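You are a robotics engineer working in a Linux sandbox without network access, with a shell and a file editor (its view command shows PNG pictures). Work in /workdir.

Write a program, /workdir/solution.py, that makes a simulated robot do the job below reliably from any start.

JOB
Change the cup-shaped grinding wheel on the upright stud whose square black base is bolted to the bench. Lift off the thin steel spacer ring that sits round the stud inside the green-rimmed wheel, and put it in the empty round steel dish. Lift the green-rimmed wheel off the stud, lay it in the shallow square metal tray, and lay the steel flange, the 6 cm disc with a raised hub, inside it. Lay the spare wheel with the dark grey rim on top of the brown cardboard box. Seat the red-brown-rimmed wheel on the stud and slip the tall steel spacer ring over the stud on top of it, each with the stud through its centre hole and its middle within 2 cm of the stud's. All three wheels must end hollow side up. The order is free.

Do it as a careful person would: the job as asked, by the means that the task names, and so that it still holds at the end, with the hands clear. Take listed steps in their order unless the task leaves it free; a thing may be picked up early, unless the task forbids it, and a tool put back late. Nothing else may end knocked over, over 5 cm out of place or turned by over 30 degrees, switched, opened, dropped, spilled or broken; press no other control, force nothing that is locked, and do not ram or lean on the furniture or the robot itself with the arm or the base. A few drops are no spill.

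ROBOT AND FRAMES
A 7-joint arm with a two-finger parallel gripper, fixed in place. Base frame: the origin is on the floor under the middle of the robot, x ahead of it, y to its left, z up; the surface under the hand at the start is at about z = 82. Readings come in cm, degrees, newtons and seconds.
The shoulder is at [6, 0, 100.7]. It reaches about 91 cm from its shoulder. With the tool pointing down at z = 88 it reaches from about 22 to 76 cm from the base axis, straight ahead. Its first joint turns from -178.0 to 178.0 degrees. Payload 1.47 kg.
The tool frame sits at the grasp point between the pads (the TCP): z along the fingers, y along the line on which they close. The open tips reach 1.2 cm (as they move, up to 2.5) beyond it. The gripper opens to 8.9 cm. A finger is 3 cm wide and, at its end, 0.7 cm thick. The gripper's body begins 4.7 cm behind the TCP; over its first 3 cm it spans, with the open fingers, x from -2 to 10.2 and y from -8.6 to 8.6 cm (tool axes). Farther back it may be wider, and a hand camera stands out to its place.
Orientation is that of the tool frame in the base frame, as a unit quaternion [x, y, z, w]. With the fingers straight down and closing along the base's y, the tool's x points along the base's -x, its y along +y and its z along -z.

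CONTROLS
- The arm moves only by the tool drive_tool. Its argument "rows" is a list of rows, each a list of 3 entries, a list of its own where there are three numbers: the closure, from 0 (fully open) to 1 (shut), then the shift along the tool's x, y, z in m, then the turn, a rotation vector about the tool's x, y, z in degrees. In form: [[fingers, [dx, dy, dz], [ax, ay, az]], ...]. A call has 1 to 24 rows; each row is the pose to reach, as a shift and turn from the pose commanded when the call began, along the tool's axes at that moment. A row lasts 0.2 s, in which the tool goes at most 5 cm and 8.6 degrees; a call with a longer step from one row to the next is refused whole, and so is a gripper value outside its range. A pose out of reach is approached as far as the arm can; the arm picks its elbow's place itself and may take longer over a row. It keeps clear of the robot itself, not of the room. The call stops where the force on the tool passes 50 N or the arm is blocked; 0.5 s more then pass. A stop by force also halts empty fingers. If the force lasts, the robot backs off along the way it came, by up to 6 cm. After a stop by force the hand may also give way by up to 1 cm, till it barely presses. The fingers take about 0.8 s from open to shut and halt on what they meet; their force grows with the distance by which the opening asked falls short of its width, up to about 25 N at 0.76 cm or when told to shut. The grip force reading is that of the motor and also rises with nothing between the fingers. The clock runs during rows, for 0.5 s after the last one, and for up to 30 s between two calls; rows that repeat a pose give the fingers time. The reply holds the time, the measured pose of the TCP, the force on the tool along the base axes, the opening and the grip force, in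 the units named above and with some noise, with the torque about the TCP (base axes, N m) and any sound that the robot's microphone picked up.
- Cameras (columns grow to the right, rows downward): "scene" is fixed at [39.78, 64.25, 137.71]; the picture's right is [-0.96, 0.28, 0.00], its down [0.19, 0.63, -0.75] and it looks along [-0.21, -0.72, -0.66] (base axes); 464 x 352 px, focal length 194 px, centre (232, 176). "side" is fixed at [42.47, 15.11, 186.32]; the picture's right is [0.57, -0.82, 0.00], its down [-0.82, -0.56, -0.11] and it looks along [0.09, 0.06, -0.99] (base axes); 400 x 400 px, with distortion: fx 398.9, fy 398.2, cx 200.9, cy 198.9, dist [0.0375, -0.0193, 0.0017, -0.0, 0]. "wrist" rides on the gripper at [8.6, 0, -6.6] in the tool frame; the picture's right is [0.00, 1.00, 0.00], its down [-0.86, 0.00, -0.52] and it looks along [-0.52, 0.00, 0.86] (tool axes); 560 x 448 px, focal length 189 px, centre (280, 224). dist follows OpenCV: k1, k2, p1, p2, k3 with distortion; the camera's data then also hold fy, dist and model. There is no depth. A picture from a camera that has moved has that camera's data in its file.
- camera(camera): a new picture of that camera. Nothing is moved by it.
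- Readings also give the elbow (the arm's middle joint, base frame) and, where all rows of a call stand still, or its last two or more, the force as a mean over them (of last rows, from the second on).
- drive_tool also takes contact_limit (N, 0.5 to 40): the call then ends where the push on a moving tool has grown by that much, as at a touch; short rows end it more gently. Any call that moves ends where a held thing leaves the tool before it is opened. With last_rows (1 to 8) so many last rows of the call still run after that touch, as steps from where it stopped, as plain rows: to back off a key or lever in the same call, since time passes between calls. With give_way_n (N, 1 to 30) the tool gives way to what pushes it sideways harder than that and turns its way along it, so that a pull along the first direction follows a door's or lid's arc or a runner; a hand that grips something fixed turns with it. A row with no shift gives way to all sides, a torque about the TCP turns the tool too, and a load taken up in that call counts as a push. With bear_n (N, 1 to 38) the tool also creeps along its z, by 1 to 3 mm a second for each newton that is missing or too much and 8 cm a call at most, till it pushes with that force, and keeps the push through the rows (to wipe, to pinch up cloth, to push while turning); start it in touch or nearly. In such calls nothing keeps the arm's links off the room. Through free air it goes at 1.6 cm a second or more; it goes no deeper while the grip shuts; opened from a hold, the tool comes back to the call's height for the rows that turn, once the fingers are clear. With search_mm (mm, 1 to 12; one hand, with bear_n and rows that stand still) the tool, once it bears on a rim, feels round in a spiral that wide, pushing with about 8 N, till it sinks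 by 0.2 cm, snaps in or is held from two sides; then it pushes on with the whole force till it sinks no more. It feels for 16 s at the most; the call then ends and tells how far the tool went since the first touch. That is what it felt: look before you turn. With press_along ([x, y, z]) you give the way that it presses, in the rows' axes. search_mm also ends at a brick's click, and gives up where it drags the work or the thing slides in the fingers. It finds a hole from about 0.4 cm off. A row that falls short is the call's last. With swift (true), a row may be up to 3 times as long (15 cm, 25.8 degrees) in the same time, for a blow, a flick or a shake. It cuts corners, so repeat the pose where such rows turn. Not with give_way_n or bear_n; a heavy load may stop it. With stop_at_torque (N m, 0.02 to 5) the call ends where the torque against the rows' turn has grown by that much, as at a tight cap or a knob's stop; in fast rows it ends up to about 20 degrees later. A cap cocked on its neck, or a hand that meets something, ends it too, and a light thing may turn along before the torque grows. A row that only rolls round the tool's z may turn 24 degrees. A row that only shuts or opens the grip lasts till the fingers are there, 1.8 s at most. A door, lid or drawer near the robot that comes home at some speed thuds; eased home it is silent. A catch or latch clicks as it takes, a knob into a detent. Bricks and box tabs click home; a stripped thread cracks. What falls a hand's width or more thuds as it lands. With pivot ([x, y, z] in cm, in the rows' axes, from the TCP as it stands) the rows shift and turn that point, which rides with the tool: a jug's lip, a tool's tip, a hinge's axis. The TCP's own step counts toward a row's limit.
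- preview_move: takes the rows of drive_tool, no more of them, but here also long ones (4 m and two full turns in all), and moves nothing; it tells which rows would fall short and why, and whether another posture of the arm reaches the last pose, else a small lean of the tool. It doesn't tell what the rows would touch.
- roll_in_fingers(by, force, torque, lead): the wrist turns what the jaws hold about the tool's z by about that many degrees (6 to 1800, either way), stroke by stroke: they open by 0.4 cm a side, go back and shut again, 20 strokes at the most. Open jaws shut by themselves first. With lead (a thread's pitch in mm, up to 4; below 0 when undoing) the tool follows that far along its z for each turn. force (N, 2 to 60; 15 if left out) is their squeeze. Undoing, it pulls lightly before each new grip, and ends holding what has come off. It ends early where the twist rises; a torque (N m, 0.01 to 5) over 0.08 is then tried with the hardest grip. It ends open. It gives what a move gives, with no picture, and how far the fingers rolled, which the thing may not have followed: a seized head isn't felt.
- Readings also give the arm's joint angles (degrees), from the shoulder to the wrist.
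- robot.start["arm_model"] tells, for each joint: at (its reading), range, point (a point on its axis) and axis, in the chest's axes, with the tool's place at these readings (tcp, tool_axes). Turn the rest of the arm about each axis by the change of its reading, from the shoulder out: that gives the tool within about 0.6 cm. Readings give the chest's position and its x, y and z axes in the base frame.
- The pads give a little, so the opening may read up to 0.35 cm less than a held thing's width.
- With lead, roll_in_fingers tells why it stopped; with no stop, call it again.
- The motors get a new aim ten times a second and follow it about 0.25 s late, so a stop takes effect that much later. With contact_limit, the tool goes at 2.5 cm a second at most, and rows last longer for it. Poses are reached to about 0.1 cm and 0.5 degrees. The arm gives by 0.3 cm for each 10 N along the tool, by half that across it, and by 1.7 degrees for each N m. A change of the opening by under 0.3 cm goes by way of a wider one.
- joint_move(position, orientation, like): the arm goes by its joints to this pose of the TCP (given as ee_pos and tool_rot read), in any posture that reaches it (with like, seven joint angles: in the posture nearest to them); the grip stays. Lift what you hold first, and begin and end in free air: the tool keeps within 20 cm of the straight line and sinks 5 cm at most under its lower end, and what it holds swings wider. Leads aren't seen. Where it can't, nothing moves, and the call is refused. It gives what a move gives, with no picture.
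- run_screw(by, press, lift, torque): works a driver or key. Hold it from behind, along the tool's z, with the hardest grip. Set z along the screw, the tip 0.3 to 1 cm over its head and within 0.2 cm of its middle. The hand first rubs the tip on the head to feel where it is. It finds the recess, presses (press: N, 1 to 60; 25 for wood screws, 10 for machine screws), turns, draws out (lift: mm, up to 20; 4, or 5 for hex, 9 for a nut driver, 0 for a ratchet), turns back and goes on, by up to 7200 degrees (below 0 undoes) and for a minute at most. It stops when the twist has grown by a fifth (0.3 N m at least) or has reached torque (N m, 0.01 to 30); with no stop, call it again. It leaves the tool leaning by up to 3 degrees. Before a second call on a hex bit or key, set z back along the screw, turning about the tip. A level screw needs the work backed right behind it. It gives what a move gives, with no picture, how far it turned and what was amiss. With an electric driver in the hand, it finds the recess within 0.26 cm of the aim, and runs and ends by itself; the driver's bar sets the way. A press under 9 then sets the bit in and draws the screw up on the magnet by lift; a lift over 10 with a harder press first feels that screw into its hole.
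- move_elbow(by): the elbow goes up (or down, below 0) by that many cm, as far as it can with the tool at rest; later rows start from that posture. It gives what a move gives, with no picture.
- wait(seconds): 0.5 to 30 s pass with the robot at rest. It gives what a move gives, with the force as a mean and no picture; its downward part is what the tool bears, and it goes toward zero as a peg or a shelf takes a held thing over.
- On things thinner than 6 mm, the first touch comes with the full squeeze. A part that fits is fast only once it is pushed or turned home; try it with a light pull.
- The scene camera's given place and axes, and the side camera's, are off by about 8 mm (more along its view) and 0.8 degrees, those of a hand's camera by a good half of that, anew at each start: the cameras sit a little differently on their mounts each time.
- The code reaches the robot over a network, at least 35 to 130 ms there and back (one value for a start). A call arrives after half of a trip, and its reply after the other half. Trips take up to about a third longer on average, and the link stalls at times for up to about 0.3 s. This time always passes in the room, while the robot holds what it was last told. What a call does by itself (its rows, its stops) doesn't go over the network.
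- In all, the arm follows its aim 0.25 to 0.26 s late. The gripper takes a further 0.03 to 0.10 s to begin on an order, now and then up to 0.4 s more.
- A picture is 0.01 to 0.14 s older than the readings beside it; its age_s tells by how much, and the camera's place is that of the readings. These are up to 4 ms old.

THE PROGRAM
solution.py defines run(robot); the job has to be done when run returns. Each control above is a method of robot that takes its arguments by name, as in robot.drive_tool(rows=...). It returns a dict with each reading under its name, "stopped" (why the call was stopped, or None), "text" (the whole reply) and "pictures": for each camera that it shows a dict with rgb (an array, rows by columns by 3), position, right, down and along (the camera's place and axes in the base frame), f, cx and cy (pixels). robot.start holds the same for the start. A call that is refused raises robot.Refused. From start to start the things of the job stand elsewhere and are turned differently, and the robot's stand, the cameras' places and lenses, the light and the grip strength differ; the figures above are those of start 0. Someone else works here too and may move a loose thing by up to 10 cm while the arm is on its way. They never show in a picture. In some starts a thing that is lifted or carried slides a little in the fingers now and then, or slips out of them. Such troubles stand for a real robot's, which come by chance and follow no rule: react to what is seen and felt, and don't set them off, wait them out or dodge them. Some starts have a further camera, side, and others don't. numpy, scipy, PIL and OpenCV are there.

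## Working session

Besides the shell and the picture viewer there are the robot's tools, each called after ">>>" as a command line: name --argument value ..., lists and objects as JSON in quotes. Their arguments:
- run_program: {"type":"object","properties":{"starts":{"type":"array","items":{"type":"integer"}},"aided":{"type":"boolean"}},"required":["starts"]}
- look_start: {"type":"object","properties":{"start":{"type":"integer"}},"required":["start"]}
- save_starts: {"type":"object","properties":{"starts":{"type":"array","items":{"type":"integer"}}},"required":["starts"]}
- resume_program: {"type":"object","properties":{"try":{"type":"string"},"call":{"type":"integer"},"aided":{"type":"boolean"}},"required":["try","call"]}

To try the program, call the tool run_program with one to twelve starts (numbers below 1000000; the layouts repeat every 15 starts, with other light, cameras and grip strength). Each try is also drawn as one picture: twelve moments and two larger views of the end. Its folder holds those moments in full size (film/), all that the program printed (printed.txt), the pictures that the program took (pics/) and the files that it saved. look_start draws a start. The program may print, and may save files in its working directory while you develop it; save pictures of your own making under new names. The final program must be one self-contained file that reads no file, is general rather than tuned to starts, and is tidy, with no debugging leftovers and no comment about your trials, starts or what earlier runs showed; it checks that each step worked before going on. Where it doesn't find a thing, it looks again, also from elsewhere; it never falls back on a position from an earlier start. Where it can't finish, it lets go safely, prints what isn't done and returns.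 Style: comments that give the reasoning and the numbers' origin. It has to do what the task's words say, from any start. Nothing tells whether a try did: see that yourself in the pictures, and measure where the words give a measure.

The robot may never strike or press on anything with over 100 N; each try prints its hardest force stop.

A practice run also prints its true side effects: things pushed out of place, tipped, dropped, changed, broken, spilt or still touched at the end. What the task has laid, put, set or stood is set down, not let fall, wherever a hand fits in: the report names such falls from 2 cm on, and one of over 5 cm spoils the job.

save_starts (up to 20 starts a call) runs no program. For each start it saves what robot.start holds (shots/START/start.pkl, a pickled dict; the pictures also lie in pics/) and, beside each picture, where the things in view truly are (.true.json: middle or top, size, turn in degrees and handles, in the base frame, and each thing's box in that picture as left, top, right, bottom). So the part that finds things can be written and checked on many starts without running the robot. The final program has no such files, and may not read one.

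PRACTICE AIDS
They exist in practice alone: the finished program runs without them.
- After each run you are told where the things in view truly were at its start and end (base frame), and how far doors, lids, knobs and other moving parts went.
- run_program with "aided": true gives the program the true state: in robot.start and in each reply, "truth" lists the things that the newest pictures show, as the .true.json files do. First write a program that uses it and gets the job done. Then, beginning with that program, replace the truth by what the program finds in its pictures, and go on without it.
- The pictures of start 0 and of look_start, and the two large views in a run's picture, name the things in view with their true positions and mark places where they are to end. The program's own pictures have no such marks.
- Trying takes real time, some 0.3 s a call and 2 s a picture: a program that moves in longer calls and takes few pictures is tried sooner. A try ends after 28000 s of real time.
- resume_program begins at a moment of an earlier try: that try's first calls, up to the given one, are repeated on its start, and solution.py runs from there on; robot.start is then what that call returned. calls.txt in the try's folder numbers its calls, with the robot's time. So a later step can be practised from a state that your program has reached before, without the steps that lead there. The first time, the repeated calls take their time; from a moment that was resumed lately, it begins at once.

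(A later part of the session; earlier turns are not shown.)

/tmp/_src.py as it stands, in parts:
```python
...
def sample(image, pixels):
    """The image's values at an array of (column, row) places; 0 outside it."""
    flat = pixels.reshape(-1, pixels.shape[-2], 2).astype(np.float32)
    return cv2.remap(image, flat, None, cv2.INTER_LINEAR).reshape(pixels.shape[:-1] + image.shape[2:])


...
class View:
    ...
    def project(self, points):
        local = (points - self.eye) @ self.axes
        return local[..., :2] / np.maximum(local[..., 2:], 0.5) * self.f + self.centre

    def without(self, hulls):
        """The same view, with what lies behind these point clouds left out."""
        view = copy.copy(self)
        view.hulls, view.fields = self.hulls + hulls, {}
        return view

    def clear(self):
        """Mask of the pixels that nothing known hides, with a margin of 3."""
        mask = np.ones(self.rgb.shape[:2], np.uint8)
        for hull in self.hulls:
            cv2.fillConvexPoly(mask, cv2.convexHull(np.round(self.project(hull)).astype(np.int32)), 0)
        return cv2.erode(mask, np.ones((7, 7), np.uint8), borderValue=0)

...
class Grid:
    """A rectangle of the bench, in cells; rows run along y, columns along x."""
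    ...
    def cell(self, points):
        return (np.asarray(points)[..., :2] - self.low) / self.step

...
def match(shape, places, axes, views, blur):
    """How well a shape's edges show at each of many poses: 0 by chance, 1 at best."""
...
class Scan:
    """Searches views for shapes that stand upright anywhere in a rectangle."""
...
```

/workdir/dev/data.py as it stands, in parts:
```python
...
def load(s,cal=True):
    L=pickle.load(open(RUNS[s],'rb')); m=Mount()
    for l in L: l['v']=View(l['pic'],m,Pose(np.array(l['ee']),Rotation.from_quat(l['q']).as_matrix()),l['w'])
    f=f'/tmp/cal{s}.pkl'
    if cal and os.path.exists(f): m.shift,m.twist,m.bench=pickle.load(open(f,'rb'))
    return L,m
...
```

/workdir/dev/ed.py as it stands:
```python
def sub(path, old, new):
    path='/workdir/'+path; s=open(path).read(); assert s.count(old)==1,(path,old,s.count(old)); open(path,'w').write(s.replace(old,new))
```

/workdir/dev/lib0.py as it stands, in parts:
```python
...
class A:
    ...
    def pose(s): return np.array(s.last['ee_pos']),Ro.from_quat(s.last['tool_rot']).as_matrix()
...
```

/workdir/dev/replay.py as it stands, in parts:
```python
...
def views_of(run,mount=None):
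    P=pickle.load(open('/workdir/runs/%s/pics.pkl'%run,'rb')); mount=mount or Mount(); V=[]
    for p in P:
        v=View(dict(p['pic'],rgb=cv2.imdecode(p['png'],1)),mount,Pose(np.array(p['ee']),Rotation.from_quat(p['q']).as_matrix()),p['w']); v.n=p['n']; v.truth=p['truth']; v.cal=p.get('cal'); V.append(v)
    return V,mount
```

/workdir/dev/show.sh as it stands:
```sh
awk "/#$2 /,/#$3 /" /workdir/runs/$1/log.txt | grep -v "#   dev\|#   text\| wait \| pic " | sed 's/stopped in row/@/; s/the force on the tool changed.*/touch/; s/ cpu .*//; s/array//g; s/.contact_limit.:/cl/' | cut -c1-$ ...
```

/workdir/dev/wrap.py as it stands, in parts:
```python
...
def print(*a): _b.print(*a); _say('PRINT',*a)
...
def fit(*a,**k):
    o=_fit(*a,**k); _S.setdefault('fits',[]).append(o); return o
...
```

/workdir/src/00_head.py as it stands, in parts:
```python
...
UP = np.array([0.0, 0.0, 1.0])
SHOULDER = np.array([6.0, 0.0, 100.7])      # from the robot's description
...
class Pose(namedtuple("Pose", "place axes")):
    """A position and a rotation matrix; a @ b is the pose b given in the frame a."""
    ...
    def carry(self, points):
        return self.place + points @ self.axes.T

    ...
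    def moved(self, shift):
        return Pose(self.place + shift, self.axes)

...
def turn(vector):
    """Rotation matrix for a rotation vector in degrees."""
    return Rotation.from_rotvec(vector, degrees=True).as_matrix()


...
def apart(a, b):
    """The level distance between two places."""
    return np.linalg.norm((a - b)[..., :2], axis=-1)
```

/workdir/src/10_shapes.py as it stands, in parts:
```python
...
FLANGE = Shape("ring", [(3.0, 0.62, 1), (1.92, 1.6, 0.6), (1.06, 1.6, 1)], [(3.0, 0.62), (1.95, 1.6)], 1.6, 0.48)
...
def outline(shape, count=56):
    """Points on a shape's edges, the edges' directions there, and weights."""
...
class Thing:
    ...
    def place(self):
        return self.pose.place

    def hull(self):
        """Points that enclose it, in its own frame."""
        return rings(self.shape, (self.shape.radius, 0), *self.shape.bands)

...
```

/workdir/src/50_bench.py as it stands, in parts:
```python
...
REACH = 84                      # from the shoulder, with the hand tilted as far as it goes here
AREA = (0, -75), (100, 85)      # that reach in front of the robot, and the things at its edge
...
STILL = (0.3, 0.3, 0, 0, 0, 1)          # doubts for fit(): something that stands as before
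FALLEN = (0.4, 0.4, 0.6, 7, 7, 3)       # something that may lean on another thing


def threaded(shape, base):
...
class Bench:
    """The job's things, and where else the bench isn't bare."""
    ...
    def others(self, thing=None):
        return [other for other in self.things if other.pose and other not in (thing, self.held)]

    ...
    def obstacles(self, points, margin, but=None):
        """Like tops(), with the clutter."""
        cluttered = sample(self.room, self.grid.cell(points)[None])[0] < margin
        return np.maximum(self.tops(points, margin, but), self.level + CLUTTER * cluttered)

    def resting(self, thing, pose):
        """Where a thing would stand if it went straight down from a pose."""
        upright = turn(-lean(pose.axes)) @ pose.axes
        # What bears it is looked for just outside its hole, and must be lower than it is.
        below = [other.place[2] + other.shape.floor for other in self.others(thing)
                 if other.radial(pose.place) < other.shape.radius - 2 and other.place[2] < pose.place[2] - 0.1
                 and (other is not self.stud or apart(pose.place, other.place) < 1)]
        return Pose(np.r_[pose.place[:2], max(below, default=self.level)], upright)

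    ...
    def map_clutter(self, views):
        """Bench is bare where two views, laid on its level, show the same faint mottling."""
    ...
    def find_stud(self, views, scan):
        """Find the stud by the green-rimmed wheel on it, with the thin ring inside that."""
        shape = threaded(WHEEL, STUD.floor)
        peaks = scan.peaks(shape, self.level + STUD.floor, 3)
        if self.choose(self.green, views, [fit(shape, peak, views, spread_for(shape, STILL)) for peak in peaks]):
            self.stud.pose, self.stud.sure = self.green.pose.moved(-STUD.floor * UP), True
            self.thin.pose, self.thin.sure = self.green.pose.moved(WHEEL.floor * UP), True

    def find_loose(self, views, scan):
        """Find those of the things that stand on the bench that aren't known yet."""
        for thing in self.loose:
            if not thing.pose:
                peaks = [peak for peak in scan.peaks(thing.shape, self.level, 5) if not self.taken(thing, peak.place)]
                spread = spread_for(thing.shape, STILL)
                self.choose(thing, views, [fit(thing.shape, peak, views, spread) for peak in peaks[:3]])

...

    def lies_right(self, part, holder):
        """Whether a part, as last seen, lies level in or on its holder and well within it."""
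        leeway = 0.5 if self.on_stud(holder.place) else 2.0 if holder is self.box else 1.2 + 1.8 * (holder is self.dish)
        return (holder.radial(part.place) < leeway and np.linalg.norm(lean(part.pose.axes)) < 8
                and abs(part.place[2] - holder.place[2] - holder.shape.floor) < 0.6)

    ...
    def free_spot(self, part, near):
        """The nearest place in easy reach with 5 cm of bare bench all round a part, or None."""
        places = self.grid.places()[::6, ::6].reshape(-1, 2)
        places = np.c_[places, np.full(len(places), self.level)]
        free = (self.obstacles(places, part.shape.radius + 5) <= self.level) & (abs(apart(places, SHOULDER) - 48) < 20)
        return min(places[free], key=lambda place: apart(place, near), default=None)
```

```bash
cd /workdir && cat src/60_job.py; cat dev/wrap.py dev/build.sh dev/replay.py
```

```text
# ------------------------------------------------------------------ the job

# Camera places for the survey: bearing and distance from the shoulder, height
# over the bench, turn and tilt of the hand.  Each place on the bench is in
# two to four pictures; the calibration needs the turns, tilts and heights to differ.
SURVEY = [(60, 38, 42, 0, 25), (45, 60, 38, -20, 31), (25, 35, 42, 20, 10),
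          (15, 62, 38, 15, 40), (-10, 36, 42, 0, 25), (-22, 58, 38, 25, 15)]
SECOND_SURVEY = [(-50, 45, 44, 0, 31), (-28, 30, 44, -20, 10), (-5, 62, 42, -15, 31),
                 (30, 50, 44, 0, 31), (55, 28, 44, 20, 10), (78, 48, 44, 0, 31)]
ATTEMPTS = 9            # for each part; a slip uses up one


class Job:
    """Looks, picks and puts."""

    def __init__(self, robot):
        self.robot, self.arm, self.bench = robot, Arm(robot), Bench()
        self.hold = self.first_hold = None      # the tool's pose in the held part's frame: now, and when gripped

    # Moving

    def load_pose(self):
        return self.arm.pose @ self.hold.inverse()

    def aloft(self, tool):
        """A tool pose, raised as far as it takes for hand and load to be at carrying height."""
        points = hand_points(self.arm.opening)
        if self.bench.held:
            points = np.vstack([points, self.hold.inverse().carry(self.bench.held.hull())])
        return tool.moved(max(self.bench.level + CARRY - tool.carry(points)[:, 2].min(), 0) * UP)

    def cross(self, target):
        """Go up, and across to above a pose, over bare bench where that is not much farther.

        What slips out over bare bench lands flat and harms nothing.
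        """
        def cost(way):
            load = self.bench.held
            places = np.array([(tool @ self.hold.inverse() if load else tool).place for tool in way])
            crowded = self.bench.obstacles(places, load.shape.radius + 2 if load else 3) > self.bench.level
            steps = np.linalg.norm(np.diff(np.vstack([places[:1], places]), axis=0), axis=1)
            return 30 * sum(map(overreach, way)) + steps @ (1 + (4 if load else 1) * crowded)

        arm = self.arm
        lifted = self.aloft(arm.aim)
        if lifted.place[2] > arm.aim.place[2] + 0.5 and not any(arm.line(lifted, 2.0) for _ in range(3)):
            raise Setback("the hand can't rise")
        arm.drive(min(arm.arcs(self.aloft(target)), key=cost))
        if arm.stopped:
            raise Setback("the arm was stopped on its way")
        arm.raise_elbow()

    def travel(self, target):
        """Like cross(), but a twisted arm is first put right if the hand is empty.

        Where the upper arm stands upright the first and third joints can turn
        against each other, and would in the end run into their limits.  Undoing
        that may dip the hand by 5 cm, so it is done higher than any bottle.
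        """
        if abs(self.arm.joints[2]) > 70 and not self.bench.held:
            axes = facing(np.clip(azimuth(self.arm.pose.place), -10, 30), 0)
            self.cross(Pose(np.r_[SHOULDER[:2], self.bench.level + 35] + 42 * axes[:, 0], axes))
            self.arm.untwist()
        self.cross(target)

    def descend(self, target):
        """Go to a pose from above it, watching the force; False if something is in the way."""
        return self.arm.line(target, 0.5, contact_limit=5)

    def lift(self, axis=UP):
        """Draw hand and load out of whatever they are in: the stud stands 2.8 cm over its collar."""
        return self.arm.line(self.arm.aim.moved(3.3 * axis), 0.5, contact_limit=20)

    # Looking

    def look(self):
        """Take a picture.  A held part is measured in it, and then left out of it."""
        self.arm.rest()
        view = View(self.robot.camera(camera="wrist")["pictures"]["wrist"], self.bench.mount,
                    self.arm.pose, self.arm.opening)
        part = self.bench.held
        if not part:
            return view
        # The pads keep a ring centred and square to them; it can only sink and
        # tip forward.  A wheel hangs by one side and can tip any way.
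        doubts = np.array((0.12, 0.12, 0.15, 1.5, 1.5, 0) if part.grip.aside else (0.06, 0.04, 0.1, 0, 1, 0))
        (kept, kept_score), (slid, slid_score) = (
            fit(part.shape, self.arm.pose @ hold.inverse(), [view], scale * doubts, pull)
            for hold, scale, pull in ((self.first_hold, 1, 0.02), (self.hold, 5, 0.01)))
        if max(kept_score, slid_score) > 0.8 * part.shape.least:
            self.hold = (slid if slid_score > kept_score + 0.07 else kept).inverse() @ self.arm.pose
        return view.without([self.load_pose().carry(part.hull())])

    def look_at(self, place, offset=(0, 0)):
        """A picture of a place from 24 cm: from above, or from `offset` (outward, to the left)."""
        wanted, options = turn(azimuth(place) * UP) @ np.r_[offset, 22], []
        for heading, tilt in itertools.product(range(-75, 76, 15), range(0, 46, 5)):
            axes = facing(azimuth(place) + heading, tilt)
            # 10 degrees off the fingers' direction, the place shows well clear of them.
            eye = -24 * facing(azimuth(place) + heading, tilt - 10)[:, 2]
            tool = Pose(place + eye - axes @ CAMERA, axes)
            options.append((20 * overreach(tool) + np.linalg.norm(eye - wanted) + abs(heading) / 40, tool))
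        if not self.bench.held:
            self.arm.closure = 1.0      # shut fingers hide least
        self.travel(min(options, key=lambda option: option[0])[1])
        return self.look()

    def look_round(self, place):
        """Pictures from three sides: they fix heights, and glare spoils one at the most."""
        return [self.look_at(place, offset) for offset in ((-5, 11), (0, 0), (-5, -11))]

    def survey(self, stations):
        views = []
        self.arm.closure = 1.0
        for bearing, distance, height, heading, tilt in stations:
            eye = np.r_[SHOULDER[:2], self.bench.level + height] + distance * turn(bearing * UP)[:, 0]
            axes = facing(bearing + heading, tilt)
            tool = Pose(eye - axes @ CAMERA, axes)
            if self.arm.pose.place[2] < tool.place[2] - 8:      # go up before going across
                self.arm.line(self.arm.pose.moved(8 * UP), 3.0)
            self.travel(tool)
            views.append(self.look())
        return views

    def find_everything(self):
        """Calibrate the camera and find the job's things, with a second survey if one is missing."""
        bench, views = self.bench, []
        # The hand begins with its camera toward the robot, and swings it round well over the bench.
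        self.arm.line(self.arm.pose.moved(max(bench.level + 36 - self.arm.pose.place[2], 0) * UP), 3.0)
        for stations in (SURVEY, SECOND_SURVEY):
            new = self.survey(stations)
            bench.mount.calibrate(new)
            views += new
            if not bench.stud.pose:
                bench.find_stud(views, Scan(views, *AREA))
                if bench.stud.pose:
                    # Close pictures pin down the camera's place, and with it all heights.
                    close = self.look_round(bench.green.place)
                    bench.mount.calibrate(close)
                    views += close
                    bench.find_stud(close, Scan(close, bench.stud.place[:2] - 9, bench.stud.place[:2] + 9))
            bench.find_loose(views, Scan(views, *AREA))
            if all(thing.pose for thing in bench.things):
                break
        bench.map_clutter(views)

    def seek_nearby(self, thing):
        """Search as far as a thing may have been moved (10 cm) or have slid after a fall."""
        reach = 13 + thing.shape.radius
        return self.bench.search(thing, self.look_round(thing.place), thing.place[:2] - reach, thing.place[:2] + reach)

    def seek(self, thing):
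        """Find a thing that isn't where it was: nearby, or else anywhere."""
        if self.seek_nearby(thing):
            return
        for stations in (SURVEY, SECOND_SURVEY):
            if self.bench.search(thing, self.survey(stations), *AREA) and self.seek_nearby(thing):
                return
        thing.pose, thing.sure = None, False
        raise Setback(f"the {thing.name} is nowhere to be seen")

    # Handling

    def pick(self, part, holder):
        """Grip a part in a way that also suits its holder, and lift it free."""
        arm, grip = self.arm, part.grip
        hold = self.bench.plan_hold(part, holder)
        axis = part.pose.axes[:, 2]
        over = Pose(hold.place + (part.shape.height - grip.low + 0.8) * UP, hold.axes)

        def give_up(reason):
            part.blocked.append(Pose(part.place, arm.pose.axes))
            raise Setback(reason)

        def confirm():
            view = self.look()
            if not (self.bench.check(part, view) or self.bench.still_there(part, view)):
                give_up("it isn't to be seen where it was")

        arm.closure = 1 - grip.opening / FULL_OPENING
        self.travel(part.pose @ over)
        confirm()
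        if not self.descend(part.pose @ over):
            give_up("something is in the hand's way")
        confirm()
        arm.settle(part.pose @ over)
        target = part.pose @ hold
        touched = arm.feel(target.moved(-0.5 * grip.feel * axis))
        if (arm.pose.place - target.place) @ axis > 0.45:
            give_up("the fingers can't get down beside it")
        if touched:
            # The tips swing out a little as they shut, and must not dig in.
            arm.line(arm.aim.moved((tip_reach(grip.width) - tip_reach(grip.opening) + 0.08) * axis), 0.5)
        arm.open_to(0)
        if abs(arm.opening - grip.width) > 0.4:
            give_up("the fingers didn't close on it")
        # Closing has centred the part between the pads; it still stands at its known height.
        part.pose = part.pose.moved(((arm.pose @ hold.inverse()).place - part.place)
                                    @ part.pose.axes[:, 1] * part.pose.axes[:, 1])
        self.hold = self.first_hold = part.pose.inverse() @ arm.pose
        self.bench.held, arm.held_width, part.sure = part, arm.opening, False
        if not self.lift(axis):
            raise Setback("it doesn't come free")

    def thread_on(self, goal):
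        """Get the held part from its first touch of the stud down to its seat.

        The hole is under 1 mm wider than the stud, about as much as the arm's
        scatter.  Once the part is on, further feeling would only cock it.
        """
        arm, entered = self.arm, self.bench.level + STUD.height - 0.8
        for _ in range(2):
            if self.load_pose().place[2] > entered:
                arm.feel_for_hole()
        for _ in range(2):
            height = self.load_pose().place[2]
            if goal.place[2] + 0.2 < height <= entered:
                arm.line(arm.aim.moved((goal.place[2] - height) * UP), 0.2, contact_limit=8)

    def set_down(self, goal, holder=None):
        """Lower the held part to a pose; True if it then rests there and may be let go."""
        arm, bench, part = self.arm, self.bench, self.bench.held
        top = bench.tops(goal.place, part.shape.radius + 0.2)
        entry = goal.moved((max(top - goal.place[2], 0) + 0.6) * UP)
        self.travel(entry @ self.hold)
        if not self.descend(entry @ self.hold):
            return False
        view = self.look()
        if holder and not bench.still_there(holder, view):
            return False
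        arm.settle(entry @ self.hold)
        touched = arm.feel(goal.moved(-0.7 * UP) @ self.hold)
        if bench.on_stud(goal.place):
            self.thread_on(goal)
        view = self.look()
        return (touched and self.load_pose().place[2] < goal.place[2] + 0.5
                and (not holder or bench.still_there(holder, view)))

    def let_go(self):
        """Open, draw the hand out, and shut it there to be sure that it is empty."""
        arm, part, low = self.arm, self.bench.held, self.arm.pose
        if part:
            part.pose = self.bench.resting(part, self.load_pose().moved(0.5 * UP))
        self.bench.held, arm.held_width = None, 0.0
        for extra in (1, 2, 3):
            arm.open_to(arm.opening + extra * LET_GO)
            if not self.lift():
                continue
            arm.open_to(0)
            if arm.opening < 0.5:
                break
            arm.feel(low)

    def put(self, part, holder):
        """Set the held part in or on its holder, which is looked at anew each time."""
        bench = self.bench
        for _ in range(5):
            _, goal = bench.goal(part, holder, self.hold)
            self.travel((goal @ self.hold).moved(-stand_off(part) * goal.axes[:, 0]))
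            if not (bench.check(holder, self.look()) or self.seek_nearby(holder)):
                raise Setback(f"the {holder.name} isn't where it was")
            if self.set_down(bench.goal(part, holder, self.hold)[1], holder):
                self.let_go()
                return
            self.lift()
        raise Setback("it doesn't go down to its place")

    def free_hand(self):
        """After a setback: put a part that is still held on bare bench, and get the hand clear."""
        arm, bench, part = self.arm, self.bench, self.bench.held
        with suppress(Setback):
            spot = bench.free_spot(part, arm.pose.place) if arm.held_width else None
            if spot is not None:
                self.set_down(bench.best_heading(part, Pose(spot, np.eye(3)), self.hold, arm.opening + LET_GO)[1])
        with suppress(Setback):
            if arm.held_width:      # whatever is under it now, it is let go only once that bears it
                arm.feel(arm.pose.moved((bench.level - 0.5 - self.load_pose().place[2]) * UP))
        self.let_go()

    def verify(self, part, holder):
        """Look whether a part lies where it should."""
        view = self.look_at(part.place)
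        for thing in (part, holder):
            if thing is not self.bench.stud and not self.bench.check(thing, view):
                self.seek(thing)
        return self.bench.lies_right(part, holder)

    def transfer(self, part, holder):
        """Bring a part to its holder, starting afresh after each setback; True once it is there."""
        for _ in range(ATTEMPTS):
            if not (part.pose and holder.pose):
                break
            try:
                for thing in (holder, part):
                    if not thing.sure:
                        self.seek(thing)
                self.pick(part, holder)
                self.put(part, holder)
                if self.verify(part, holder):
                    return True
            except Setback as setback:
                print(f"{part.name}: {setback}")
                self.free_hand()
        return False

    def work(self, steps, done):
        """Do the steps; then look at all of them again, and redo any that no longer holds."""
        failed = set()
        for _ in range(4):
            busy = False
            for part, holder, ready in steps:
                try:
                    if part in failed or part in done and self.verify(part, holder):
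                        continue
                except Setback as setback:
                    print(f"{part.name}: {setback}")
                done.discard(part)
                if ready():
                    busy = True
                    (done if self.transfer(part, holder) else failed).add(part)
            if not busy:
                break


def run(robot):
    job, done = Job(robot), set()
    bench = job.bench

    def off_stud(part):
        return not (part.pose and bench.on_stud(part.place))

    steps = [(bench.thin, bench.dish, lambda: True),
             (bench.green, bench.tray, lambda: off_stud(bench.thin)),
             (bench.flange, bench.green, lambda: bench.green in done),
             (bench.red, bench.stud, lambda: off_stud(bench.green)),
             (bench.tall, bench.red, lambda: bench.red in done),
             (bench.grey, bench.box, lambda: True)]
    try:
        job.find_everything()
        job.work(steps, done)
    except (Setback, robot.Refused) as reason:
        print(f"Stopped: {reason}")
        job.free_hand()
    for part, holder, _ in steps:
        if part not in done:
            missing = [thing.name for thing in (part, holder) if not thing.pose]
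            print(f"Not done: {part.name} to the {holder.name}" + (f" (not found: {', '.join(missing)})" if missing else ""))
    if len(done) == len(steps):
        print("All six parts were seen in their places.")


# ======================= development wrapper (not part of the solution)
import builtins as _b, pickle as _pk, time as _tm, traceback as _tb
_log=open('log.txt','w',buffering=1)
np.set_printoptions(precision=2,suppress=True,linewidth=200)
def _say(*a): _b.print(*a,file=_log)
def print(*a): _b.print(*a); _say('PRINT',*a)
_S=dict(clock=0,truth=[],pics=[],last=None)
class _Proxy:
    def __init__(s,r): s.r=r; s.start=r.start; s.Refused=r.Refused; s.n=0
    def __getattr__(s,name):
        def call(**k):
            s.n+=1; o=getattr(s.r,name)(**k)
            if name=='camera':
                _S['truth']=o.get('truth') or []; l=_S['last']
                ok,j=cv2.imencode('.png',np.asarray(o['pictures']['wrist']['rgb'],np.uint8))
                _S['pics'].append(dict(n=s.n,pic={q:v for q,v in o['pictures']['wrist'].items() if q!='rgb'},png=j,ee=l['ee_pos'],q=l['tool_rot'],w=l['grip_width'],truth=_S['truth']))
                _say('  #%d pic %d'%(s.n,len(_S['pics'])-1))
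            else:
                _S['last']=o; _S['clock']=o['clock']
                _say('  #%d %s'%(s.n,name[:5]),len(k.get('rows',[])),{q:v for q,v in k.items() if q not in('rows','press_along')} or '','t',o['clock'],o['ee_pos'],'F',o['ft_force'],'w',o['grip_width'],(o['stopped'] or '')[:70])
                if 'search_mm' in k or name=='joint_move': _say('  #   text',o['text'].replace('\n',' | '))
            return o
        return call
_TN={'wheel':'cup wheel','ring':'spacer ring','flange':'wheel flange','dish':'steel parts dish','tray':'weighing tray','box':'wheel box','stud':'?'}
def _err(th,pose=None):
    pose=pose or th.pose
    if not pose: return None
    c=pose.carry(np.array([0,0,th.shape.height/2])); T=[t for t in _S['truth'] if t['name']==_TN[th.name.split()[-1]]]
    if not T: return ''
    t=min(T,key=lambda t:np.linalg.norm(c-t['centre'])); return 'err %s tilt %s'%(c-t['centre'],t.get('tilt'))
def _trace(cls,name,after=None):
    f=getattr(cls,name)
    def g(s,*a,**k):
        nm=[x.name for x in a if isinstance(x,Thing)]
        if after is None: _say('>',name,*nm)
        t=_tm.process_time(); o=f(s,*a,**k)
        if after: _say('<',name,*nm,after(s,a,o),'cpu %.1f'%(_tm.process_time()-t))
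        return o
    setattr(cls,name,g)
_fit=fit
def fit(*a,**k):
    o=_fit(*a,**k); _S.setdefault('fits',[]).append(o); return o
def _sc(n): return ' '.join('%.2f'%f[1] for f in _S['fits'][-n:])
for n in('pick','put','seek','seek_nearby','free_hand','verify','let_go','survey'): _trace(Job,n)
_trace(Bench,'check',lambda s,a,o:'%s %s %s %s'%(o,_sc(1),_S['fits'][-1][0].place,_err(a[0],_S['fits'][-1][0])))
_trace(Bench,'still_there',lambda s,a,o:'%s %s'%(o,_sc(1)))
_trace(Bench,'choose',lambda s,a,o:'%s %s | %s'%(o,a[0].pose and (a[0].place,lean(a[0].pose.axes),_err(a[0])),[(round(float(sc),2),p.place.round(1).tolist()) for p,sc in sorted(a[2],key=lambda f:-f[1])[:5]]))
_trace(Bench,'plan_hold',lambda s,a,o:'tilt %.0f side %.0f turn %.0f'%(np.degrees(np.arccos(-o.axes[2,2])),o.place[1],wrap(np.degrees(np.arctan2(a[0].pose.axes[1,0],a[0].pose.axes[0,0]))-azimuth(a[0].place))))
_trace(Bench,'lies_right',lambda s,a,o:o)
_trace(Mount,'calibrate',lambda s,a,o:(s.shift,s.twist,round(s.bench,2)))
_trace(Job,'set_down',lambda s,a,o:(o,s.load_pose().place-a[0].place))
_read=Arm.read
def read(s,reply,meant=None):
    if meant and not reply['stopped']:
        p=Pose(np.array(reply["ee_pos"]), Rotation.from_quat(reply["tool_rot"]).as_matrix())
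        _say('  #   dev',p.place-meant.place,turn_vector(p.axes@meant.axes.T),'elbow',reply['elbow'][2],np.round(reply['joint angles']))
    _read(s,reply,meant)
Arm.read=read
_look=Job.look
def look(s):
    v=_look(s); _S['pics'][-1]['cal']=(s.bench.mount.shift,s.bench.mount.twist,s.bench.level); _S['job']=s
    if s.bench.held:
        d=s.first_hold@s.hold.inverse(); _say('   load',_sc(2),'slid',d.place,turn_vector(d.axes),_err(s.bench.held,s.load_pose()))
    return v
Job.look=look
_run=run
def run(robot):
    _S['last']=robot.start
    try: _run(_Proxy(robot))
    except Exception: _say(_tb.format_exc()); raise
    finally:
        _pk.dump(_S['pics'],open('pics.pkl','wb')); _say('END',_S['clock'],'cpu',_tm.process_time())
        if 'job' in _S: _pk.dump(_S['job'].bench.room.astype(np.float16),open('room.pkl','wb'))
cd /workdir; cat src/*.py > solution.py; [ "$1" = final ] || cat dev/wrap.py >> solution.py; python -c "import ast;ast.parse(open('solution.py').read())"; wc -l solution.py
import sys,pickle,glob,cv2,numpy as np
exec(''.join(open(f).read() for f in sorted(glob.glob('/workdir/src/*.py'))))
np.set_printoptions(precision=2,suppress=True,linewidth=200)
def views_of(run,mount=None):
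    P=pickle.load(open('/workdir/runs/%s/pics.pkl'%run,'rb')); mount=mount or Mount(); V=[]
    for p in P:
        v=View(dict(p['pic'],rgb=cv2.imdecode(p['png'],1)),mount,Pose(np.array(p['ee']),Rotation.from_quat(p['q']).as_matrix()),p['w']); v.n=p['n']; v.truth=p['truth']; v.cal=p.get('cal'); V.append(v)
    return V,mount
```

```bash
cd /workdir && cat > dev/edge1.py <<'EOF'
import sys,time; sys.path.insert(0,'/workdir/dev')
from replay import *
V,m=views_of('012_start17')
m.shift,m.twist,m.bench=V[-1].cal
print([v.n for v in V])
b=Bench(); b.mount=m
first=V[:9]
b.find_stud(first,Scan(first,*AREA)); b.find_loose(first,Scan(first,*AREA)); b.map_clutter(first)
for t in b.things: print(t.name,t.pose and t.place)
vs=[v for v in V if v.n in(157,160,163)]
print([t for t in vs[0].truth if 'flange' in t['name']])
pickle.dump((b.room,[(t.name,t.pose and (t.pose.place,t.pose.axes)) for t in b.things]),open('/tmp/b17.pkl','wb'))
EOF
python dev/edge1.py; sh dev/show.sh 012_start17 140 170 | cut -c1-220
```

```text
[4, 7, 10, 13, 16, 19, 22, 25, 28, 32, 35, 48, 51, 54, 57, 60, 71, 75, 79, 85, 89, 92, 102, 106, 111, 117, 120, 123, 134, 137, 140, 143, 146, 157, 160, 163, 168, 172, 176, 180, 183, 186, 189, 192, 195, 198, 201, 204, 209, 212, 223, 226, 230, 233, 236, 244, 249, 254, 261, 265, 268, 281, 284, 298, 302, 309, 312, 315, 318, 321, 330, 335, 340, 346, 349, 352, 358, 362, 366, 369, 372, 380, 384, 389, 394, 397, 400, 403, 406, 409]
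stud [71.08 24.9  81.98]
green-rimmed wheel [71.08 24.9  85.98]
thin ring [71.08 24.9  86.88]
red-brown-rimmed wheel [63.98 -1.35 81.98]
grey-rimmed wheel [25.03 20.9  81.98]
dish [43.41 14.57 81.98]
box [30.17 50.39 81.98]
tray [55.14 41.56 81.98]
flange [53.44 26.5  81.98]
tall ring [68.8  36.68 81.98]
[{'name': 'wheel flange', 'centre': [56.4, 20.2, 85.0], 'size': [6.0, 6.0, 1.6], 'yaw': 25.0, 'tilt': 90, 'foot_top_z': [81.3, 88.7]}]
< choose flange True (([53.2 , 26.39, 81.98]), ([ 0.,  0., -0.]), 'err [ 0.1  -0.11 -0.02] tilt 0') | [(0.68, [53.2, 26.4, 82.0]), (0.68, [53.2, 26.4,
> pick flange green-rimmed wheel
< plan_hold flange green-rimmed wheel tilt 0 side 0 turn 0
  #141 drive 13  t 222.4 [53.71, 26.63, 93.94] F [0.9, 0.0, -0.5] w 4.78 
< check flange True 0.66 [53.22 26.39 81.98] err [ 0.12 -0.11 -0.02] tilt 0
  #144 drive 15 {cl 5} t 227.5 [53.71, 26.77, 86.84] F [0.5, 0.3, 0.7] w 4.78 
< check flange True 0.74 [53.18 26.38 81.98] err [ 0.08 -0.12 -0.02] tilt 0
  #147 drive 1  t 229.7 [53.67, 26.68, 86.76] F [1.1, 0.6, -0.2] w 4.77 
  #148 drive 12 {cl 3} t 232.8 [53.55, 26.49, 85.03] F [0.1, 0.2, 1.0] w 4.84 @ 12: touch
  #149 drive 1  t 233.6 [53.6, 26.63, 85.22] F [-0.2, -0.5, 0.0] w 4.84 
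  #150 drive 1  t 235.4 [53.59, 26.61, 85.24] F [0.0, -0.9, 0.7] w 3.72 
  #151 drive 7 {cl 20} t 237.4 [53.61, 26.66, 88.51] F [-0.9, 0.0, -2.3] w 3.72 
> put flange green-rimmed wheel
  #152 drive 4  t 239.1 [53.5, 26.53, 94.32] F [0.3, -0.8, 0.4] w 0.02 @ 4: the held thing left the tool; the commanded pose is 
PRINT flange: it slipped out of the fingers
> free_hand
  #153 drive 1  t 240.1 [53.5, 26.53, 94.32] F [-0.4, -0.4, 0.3] w 1.01 
  #154 drive 7 {cl 20} t 242.2 [53.46, 26.53, 97.57] F [-0.3, 0.0, 0.3] w 1.01 
> seek flange
> seek_nearby flange
  #155 drive 13  t 245.4 [40.81, 33.52, 94.42] F [0.1, 0.2, -0.1] w 0.0 
  #158 drive 12  t 249.9 [46.74, 22.71, 98.07] F [-0.2, 0.9, -0.6] w 0.0 
  #161 drive 12  t 254.5 [52.84, 12.05, 94.3] F [0.6, -1.0, 0.7] w 0.0 
< choose flange False (([53.1 , 26.3 , 81.98]), ([-0., -0.,  0.]), 'err [-3.3   6.1  -2.22] tilt 90') | [(0.33, [55.3, 41.3, 81.6]), (0.32, [55.2, 41.
> survey
  #164 drive 3  t 258.6 [52.76, 12.17, 102.3] F [0.3, 0.5, -0.9] w 0.0 
  #165 drive 18  t 264.6 [22.57, 28.52, 114.47] F [0.3, -0.3, 0.6] w 0.0 
  #166 move_ 0 {'by': 30} t 265.5 [22.61, 28.55, 114.46] F [0.1, 0.2, -0.8] w 0.0 
  #169 drive 8  t 269.2 [44.88, 40.58, 110.07] F [0.6, -0.1, 0.2] w 0.0 
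  #170 move_ 0 {'by': 30} t 270.5 [44.87, 40.63, 110.04] F [0.1, 0.3, 0.4] w 0.0 
```

```bash
cd /workdir && cat > dev/edge2.py <<'EOF'
import sys,time; sys.path.insert(0,'/workdir/dev')
from replay import *
V,m=views_of('012_start17')
m.shift,m.twist,m.bench=V[-1].cal
b=Bench(); b.mount=m
room,poses=pickle.load(open('/tmp/b17.pkl','rb')); b.room=room
for t,(n,p) in zip(b.things,poses): t.pose=Pose(*p)
def standing(self, part, views, low, high):
    shape = part.shape._replace(edges=part.shape.edges + [(part.shape.radius, 0, 0.7)])
    places = Grid(low, high, 0.5).places().reshape(-1, 2)
    places = np.c_[places, np.full(len(places), self.level + shape.radius)]
    places = places[self.obstacles(places, 1, part) <= self.level]
    found = []
    for yaw in range(0, 360, 15):
        axes = turn(yaw * UP) @ turn([90, 0, 0])
        scores = match(shape, places, axes[None], views, 2.0)
        found.append((scores.max(), Pose(places[scores.argmax()], axes)))
    found.sort(key=lambda f:-f[0])
    print(len(places),[(round(float(s),2),p.place,p.axes[:,2]) for s,p in found[:6]])
    fits=[fit(shape, pose, views, (0.3, 0, 0.3, 0, 6, 0)) for _,pose in found[:6]]
    for p,s in fits: print(round(float(s),2),p.place,p.axes[:,2])
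vs=[v for v in V if v.n in(157,160,163)]
for part in (b.flange,b.tall,b.thin):
    t=time.time(); standing(b,part,vs,b.flange.place[:2]-16,b.flange.place[:2]+16); print(time.time()-t)
EOF
python dev/edge2.py
```

```text
2815 [(0.28, array([47.44, 41.5 , 84.98]), array([ 1., -0.,  0.])), (0.26, array([47.44, 41.  , 84.98]), array([0.97, 0.26, 0.  ])), (0.23, array([47.44, 41.5 , 84.98]), array([ 0.97, -0.26,  0.  ])), (0.2, array([47.44, 41.  , 84.98]), array([ 0.87, -0.5 ,  0.  ])), (0.18, array([57.44, 33.5 , 84.98]), array([0., 1., 0.])), (0.18, array([48.94, 18.  , 84.98]), array([-0.87, -0.5 ,  0.  ]))]
0.42 [48.72 40.94 84.98] [0.99 0.12 0.  ]
0.42 [48.72 40.94 84.98] [0.99 0.12 0.  ]
0.42 [48.72 40.93 84.98] [0.99 0.12 0.  ]
0.42 [48.69 41.03 84.98] [0.99 0.13 0.  ]
0.22 [57.33 33.54 84.98] [-0.09  1.    0.  ]
0.2 [49.13 17.88 84.98] [-0.86 -0.51  0.  ]
3.209394931793213
2678 [(0.39, array([47.44, 42.  , 83.78]), array([ 1., -0.,  0.])), (0.38, array([47.44, 42.  , 83.78]), array([0.97, 0.26, 0.  ])), (0.33, array([47.44, 42.5 , 83.78]), array([ 0.97, -0.26,  0.  ])), (0.24, array([49.94, 16.5 , 83.78]), array([-0.97, -0.26,  0.  ])), (0.23, array([49.94, 14.  , 83.78]), array([-1.,  0.,  0.])), (0.22, array([49.94, 13.5 , 83.78]), array([-0.97,  0.26,  0.  ]))]
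0.45 [47.35 41.87 83.78] [0.99 0.15 0.  ]
0.45 [47.35 41.87 83.78] [0.99 0.16 0.  ]
0.45 [47.35 41.85 83.78] [0.99 0.15 0.  ]
0.27 [49.56 17.17 83.78] [-0.95 -0.31  0.  ]
0.26 [50.04 13.91 83.78] [-1.    0.09  0.  ]
0.26 [50.04 13.92 83.78] [-1.    0.08  0.  ]
1.9600014686584473
2622 [(0.21, array([47.44, 40.  , 83.78]), array([0.97, 0.26, 0.  ])), (0.21, array([47.44, 40.5 , 83.78]), array([ 1., -0.,  0.])), (0.21, array([50.94, 17.  , 83.78]), array([-0.97, -0.26,  0.  ])), (0.21, array([48.94, 18.  , 83.78]), array([0.87, 0.5 , 0.  ])), (0.21, array([66.44, 32.  , 83.78]), array([ 0., -1.,  0.])), (0.2, array([47.44, 40.5 , 83.78]), array([ 0.97, -0.26,  0.  ]))]
0.49 [48.83 41.6  83.78] [1.   0.09 0.  ]
0.5 [48.76 42.23 83.78] [1.   0.09 0.  ]
0.24 [50.89 16.91 83.78] [-0.96 -0.26  0.  ]
0.27 [49.1  17.45 83.78] [0.9  0.43 0.  ]
0.32 [66.52 31.58 83.78] [-0.06 -1.    0.  ]
0.52 [49.49 41.05 83.78] [0.99 0.16 0.  ]
1.9866712093353271
```

```bash
cd /workdir && cat >> dev/edge2.py <<'EOF'
p=np.array([[56.4,20.2,85.]])
print(b.obstacles(p,1,b.flange), sample(b.room,b.grid.cell(p)[None]))
part=b.flange
shape = part.shape._replace(edges=part.shape.edges + [(part.shape.radius, 0, 0.7)])
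out=[]
for yaw in range(0,360,15):
    axes = turn(yaw * UP) @ turn([90, 0, 0])
    pose,s=fit(shape,Pose(p[0]-0.5*axes[:,2],axes),vs,(0.3,0,0.3,0,6,0)); out.append((s,pose))
out.sort(key=lambda f:-f[0])
for s,q in out[:8]: print(round(float(s),2),q.place,q.axes[:,2])
ims=[]
for v in vs:
    c=v.project(p)[0].astype(int); im=cv2.resize(v.rgb[c[1]-50:c[1]+50,c[0]-50:c[0]+50],None,fx=4,fy=4,interpolation=cv2.INTER_CUBIC)
    for q in v.project(out[0][1].carry(outline(shape)[0])): cv2.circle(im,tuple(((q-c+50.5)*4).astype(int).tolist()),1,(255,0,0),-1)
    ims.append(im)
r=np.uint8(np.clip(b.room,0,3)*80); r=cv2.resize(cv2.cvtColor(r,cv2.COLOR_GRAY2RGB),(400,640))[120:520]
cv2.imwrite('v/a.png',np.hstack(ims+[r])[...,::-1])
EOF
python dev/edge2.py | tail -9
```

```text
[81.98] [[22.12]]
0.3 [56.42 20.22 85.  ] [-0.43  0.9   0.  ]
0.3 [56.42 20.22 85.  ] [-0.43  0.9   0.  ]
0.3 [56.42 20.23 85.  ] [-0.43  0.9   0.  ]
0.3 [56.4  20.22 85.  ] [-0.42  0.91  0.  ]
0.28 [56.14 20.83 85.  ] [ 0.42 -0.91  0.  ]
0.28 [56.14 20.83 85.  ] [ 0.42 -0.91  0.  ]
0.28 [56.13 20.82 85.  ] [ 0.42 -0.91  0.  ]
0.28 [56.14 20.83 85.  ] [ 0.42 -0.91  0.  ]
```

View /workdir/v/a.png

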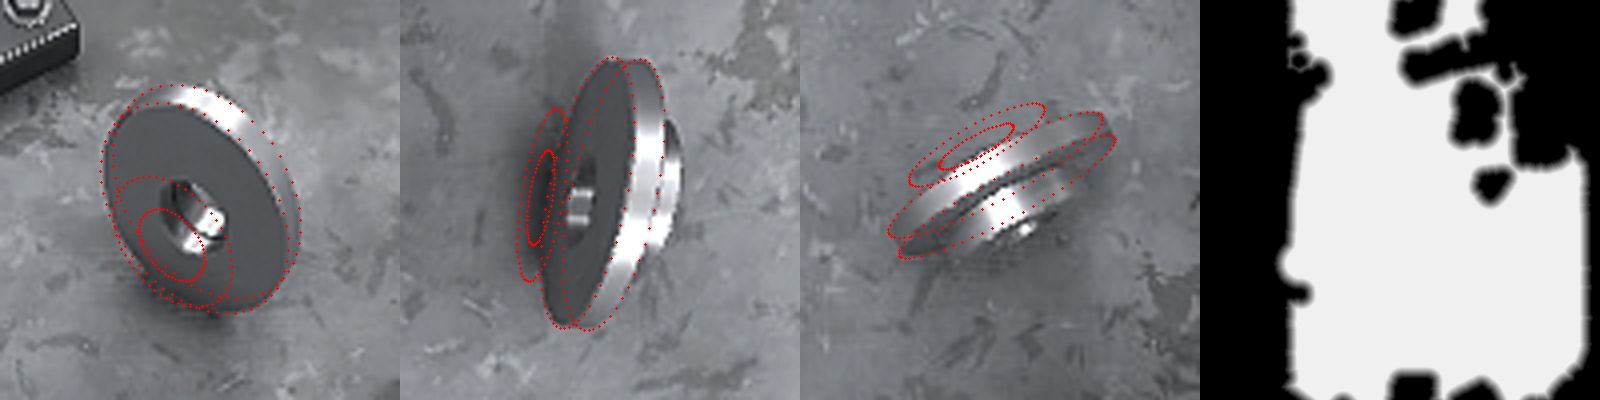

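```bash
cd /workdir && cat > /tmp/e.py <<'EOF'
import sys; sys.path.insert(0,'/workdir/dev')
from ed import sub
sub('src/50_bench.py','''    def lies_right(self, part, holder):
''','''    def on_edge(self, part, views):
        """Where a part may stand on its edge on bare bench: two poses, for its top facing either way."""
        radius, thickness = part.shape.bands[0]
        rims = part.shape._replace(edges=[(radius, 0, 1), (radius, thickness, 1)])
        views = [view.without([other.pose.carry(other.hull()) for other in self.others(part)]) for view in views]
        places = self.grid.places()[::2, ::2].reshape(-1, 2)
        places = np.c_[places, np.full(len(places), self.level + radius)]
        places = places[(self.obstacles(places, 2, part) <= self.level) & (apart(places, SHOULDER) < REACH)]
        fits = []
        for yaw in range(0, 180, 15):
            axes = turn(yaw * UP) @ turn([90, 0, 0])
            best = places[match(rims, places, axes[None], views, 2.0).argmax()]
            fits.append(fit(rims, Pose(best, axes), views, ON_EDGE))
        pose, _ = max(fits, key=lambda found: found[1])
        return pose, pose @ Pose(thickness * UP, turn([0, 180, 0]))

    def lies_right(self, part, holder):
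''')
sub('src/50_bench.py','''FALLEN = (0.4, 0.4, 0.6, 7, 7, 3)       # something that may lean on another thing
''','''FALLEN = (0.4, 0.4, 0.6, 7, 7, 3)       # something that may lean on another thing
ON_EDGE = (0.3, 0, 0.3, 0, 6, 0)        # a part that stands on its edge, with its y axis up
''')
EOF
python /tmp/e.py; cat > dev/edge2.py <<'EOF'
import sys,time; sys.path.insert(0,'/workdir/dev')
from replay import *
V,m=views_of('012_start17')
m.shift,m.twist,m.bench=V[-1].cal
b=Bench(); b.mount=m
room,poses=pickle.load(open('/tmp/b17.pkl','rb')); b.room=room
for t,(n,p) in zip(b.things,poses): t.pose=Pose(*p)
b.green.pose=b.tray.pose.moved(0.35*UP); b.thin.pose=b.dish.pose.moved(1.4*UP)
_fit=fit; F=[]
def fit(*a,**k):
    o=_fit(*a,**k); F.append(o); return o
for ns in ((157,160,163),(168,172,176,180,183,186),(189,192,195,198,201,204)):
    vs=[v for v in V if v.n in ns]
    t=time.time(); F.clear(); A=b.on_edge(b.flange,vs); print(time.time()-t)
    for p,s in sorted(F,key=lambda f:-f[1])[:7]: print('  ',round(float(s),2),p.place,p.axes[:,2])
    for p in A: print([ (round(float(fit(FLANGE,p,[v],np.array(ON_EDGE)/2)[1]),2),round(float((v.eye-p.place)@p.axes[:,2]))) for v in vs])
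EOF
python dev/edge2.py
```

```text
Traceback (most recent call last):
  File "/workdir/dev/edge2.py", line 14, in <module>
    t=time.time(); F.clear(); A=b.on_edge(b.flange,vs); print(time.time()-t)
                                ~~~~~~~~~^^^^^^^^^^^^^
  File "<string>", line 807, in on_edge
  File "<string>", line 687, in obstacles
  File "<string>", line 412, in sample
cv2.error: OpenCV(4.12.0) /io/opencv/modules/imgproc/src/imgwarp.cpp:1713: error: (-215:Assertion failed) dst.cols < SHRT_MAX && dst.rows < SHRT_MAX && src.cols < SHRT_MAX && src.rows < SHRT_MAX in function 'remap'
```

```bash
cd /workdir && cat > /tmp/e.py <<'EOF'
import sys; sys.path.insert(0,'/workdir/dev')
from ed import sub
sub('src/50_bench.py','''        places = self.grid.places()[::2, ::2].reshape(-1, 2)
        places = np.c_[places, np.full(len(places), self.level + radius)]
        places = places[(self.obstacles(places, 2, part) <= self.level) & (apart(places, SHOULDER) < REACH)]
        fits = []
        for yaw in range(0, 180, 15):
            axes = turn(yaw * UP) @ turn([90, 0, 0])
            best = places[match(rims, places, axes[None], views, 2.0).argmax()]
            fits.append(fit(rims, Pose(best, axes), views, ON_EDGE))
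''','''        places, fits = self.bare_places(2, part) + radius * UP, []
        for yaw in range(0, 180, 15):
            axes = turn(yaw * UP) @ turn([90, 0, 0])
            scores = np.hstack([match(rims, some, axes[None], views, 2.0) for some in np.array_split(places, 8)])
            fits.append(fit(rims, Pose(places[scores.argmax()], axes), views, ON_EDGE))
''')
sub('src/50_bench.py','''    def resting(self, thing, pose):
''','''    def bare_places(self, margin, but=None):
        """Places on the bench, 0.5 cm apart and within reach, that have nothing within `margin`."""
        places = self.grid.places()[::2, ::2]
        places = np.dstack([places, np.full(places.shape[:2], self.level)])
        return places[(self.obstacles(places, margin, but) <= self.level) & (apart(places, SHOULDER) < REACH)]

    def resting(self, thing, pose):
''')
sub('src/50_bench.py','''        places = self.grid.places()[::6, ::6].reshape(-1, 2)
        places = np.c_[places, np.full(len(places), self.level)]
        free = (self.obstacles(places, part.shape.radius + 5) <= self.level) & (abs(apart(places, SHOULDER) - 48) < 20)
        return min(places[free], key=lambda place: apart(place, near), default=None)
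''','''        places = self.bare_places(part.shape.radius + 5)
        places = places[abs(apart(places, SHOULDER) - 48) < 20]
        return places[apart(places, near).argmin()] if len(places) else None
''')
EOF
python /tmp/e.py; python dev/edge2.py
```

```text
4.7710630893707275
[(0.0, -11), (0.62, 1), (0.0, 6)]
[(0.0, 11), (0.43, 0), (0.0, -5)]
10.698307991027832
[(0.31, -24), (0.28, -23), (0.3, -2), (0.31, 8), (0.34, 18), (0.43, 40)]
[(0.35, 25), (0.29, 23), (0.45, 3), (0.35, -8), (0.33, -18), (0.35, -39)]
9.383926630020142
[(0.42, 41), (0.28, 21), (0.38, 29), (0.33, -7), (0.35, -16), (0.34, -24)]
[(0.4, -41), (0.35, -21), (0.31, -28), (0.42, 8), (0.4, 17), (0.35, 24)]
```

```bash
cd /workdir && sed -i 's/^for ns in/import replay; replay.fit=fit\nfor ns in/' dev/edge2.py && python dev/edge2.py
```

```text
4.442557334899902
   0.64 [ 22.65 -37.73  84.98] [ 0.91 -0.42  0.  ]
   0.64 [ 22.66 -37.72  84.98] [ 0.91 -0.42  0.  ]
   0.51 [78.3   0.56 84.98] [0.48 0.88 0.  ]
   0.39 [56.16 20.8  84.98] [ 0.43 -0.91  0.  ]
   0.38 [37.34 55.35 84.98] [0.98 0.22 0.  ]
   0.38 [37.34 55.36 84.98] [0.98 0.22 0.  ]
   0.36 [65.59 51.41 84.98] [0.72 0.7  0.  ]
[(0.0, -11), (0.62, 1), (0.0, 6)]
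[(0.0, 11), (0.43, 0), (0.0, -5)]
9.554694890975952
   0.4 [56.22 20.79 84.98] [ 0.43 -0.9   0.  ]
   0.4 [56.22 20.78 84.98] [ 0.43 -0.9   0.  ]
   0.4 [56.22 20.78 84.98] [ 0.43 -0.9   0.  ]
   0.4 [56.22 20.79 84.98] [ 0.43 -0.9   0.  ]
   0.38 [ 69.89 -28.22  84.98] [-0.32 -0.95  0.  ]
   0.38 [ 69.67 -28.8   84.98] [0.32 0.95 0.  ]
   0.38 [ 69.67 -28.8   84.98] [0.32 0.95 0.  ]
[(0.31, -24), (0.28, -23), (0.3, -2), (0.31, 8), (0.34, 18), (0.43, 40)]
[(0.35, 25), (0.29, 23), (0.45, 3), (0.35, -8), (0.33, -18), (0.35, -39)]
9.81477665901184
   0.38 [56.22 20.77 84.98] [ 0.42 -0.91  0.  ]
   0.38 [56.22 20.78 84.98] [ 0.42 -0.91  0.  ]
   0.38 [56.22 20.77 84.98] [ 0.42 -0.91  0.  ]
   0.38 [56.23 20.78 84.98] [ 0.42 -0.91  0.  ]
   0.33 [67.72 53.1  84.98] [0.44 0.9  0.  ]
   0.33 [67.61 53.62 84.98] [0.47 0.88 0.  ]
   0.32 [24.18 46.08 84.98] [0.73 0.68 0.  ]
[(0.42, 41), (0.28, 21), (0.38, 29), (0.33, -7), (0.35, -16), (0.34, -24)]
[(0.4, -41), (0.35, -21), (0.31, -28), (0.42, 8), (0.4, 17), (0.35, 24)]
```

```bash
cd /workdir && sed -i 's/^for ns in/replay.ENOUGH_SEEN=2.5\nfor ns in/' dev/edge2.py && python dev/edge2.py
```

```text
3.9363350868225098
   0.39 [56.16 20.8  84.98] [ 0.43 -0.91  0.  ]
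   0.39 [56.16 20.8  84.98] [ 0.42 -0.91  0.  ]
   0.39 [56.16 20.8  84.98] [ 0.43 -0.9   0.  ]
   0.39 [56.15 20.78 84.98] [ 0.41 -0.91  0.  ]
   0.3 [55.9  21.34 84.98] [ 0.42 -0.91  0.  ]
   0.19 [49.33 18.   84.98] [0.94 0.33 0.  ]
   0.19 [49.32 18.01 84.98] [0.94 0.33 0.  ]
[(0.1, -16), (0.12, -6), (0.09, 4)]
[(0.11, 16), (0.2, 7), (0.09, -3)]
8.680476665496826
   0.4 [56.22 20.79 84.98] [ 0.43 -0.9   0.  ]
   0.4 [56.22 20.78 84.98] [ 0.43 -0.9   0.  ]
   0.4 [56.22 20.78 84.98] [ 0.43 -0.9   0.  ]
   0.4 [56.22 20.79 84.98] [ 0.43 -0.9   0.  ]
   0.38 [ 69.89 -28.22  84.98] [-0.32 -0.95  0.  ]
   0.38 [ 69.67 -28.8   84.98] [0.32 0.95 0.  ]
   0.38 [ 69.67 -28.8   84.98] [0.32 0.95 0.  ]
[(0.12, -24), (0.11, -23), (0.11, -2), (0.12, 8), (0.13, 18), (0.17, 40)]
[(0.14, 25), (0.12, 23), (0.16, 3), (0.14, -8), (0.13, -18), (0.14, -39)]
7.732191324234009
   0.38 [56.22 20.77 84.98] [ 0.42 -0.91  0.  ]
   0.38 [56.22 20.78 84.98] [ 0.42 -0.91  0.  ]
   0.38 [56.22 20.77 84.98] [ 0.42 -0.91  0.  ]
   0.38 [56.49 20.22 84.98] [-0.42  0.91  0.  ]
   0.38 [56.23 20.78 84.98] [ 0.42 -0.91  0.  ]
   0.38 [56.23 20.77 84.98] [ 0.42 -0.91  0.  ]
   0.31 [ 73.12 -30.02  84.98] [0.14 0.99 0.  ]
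[(0.17, 41), (0.11, 21), (0.15, 29), (0.13, -7), (0.14, -16), (0.14, -24)]
[(0.16, -41), (0.14, -21), (0.13, -28), (0.17, 8), (0.16, 17), (0.14, 24)]
```

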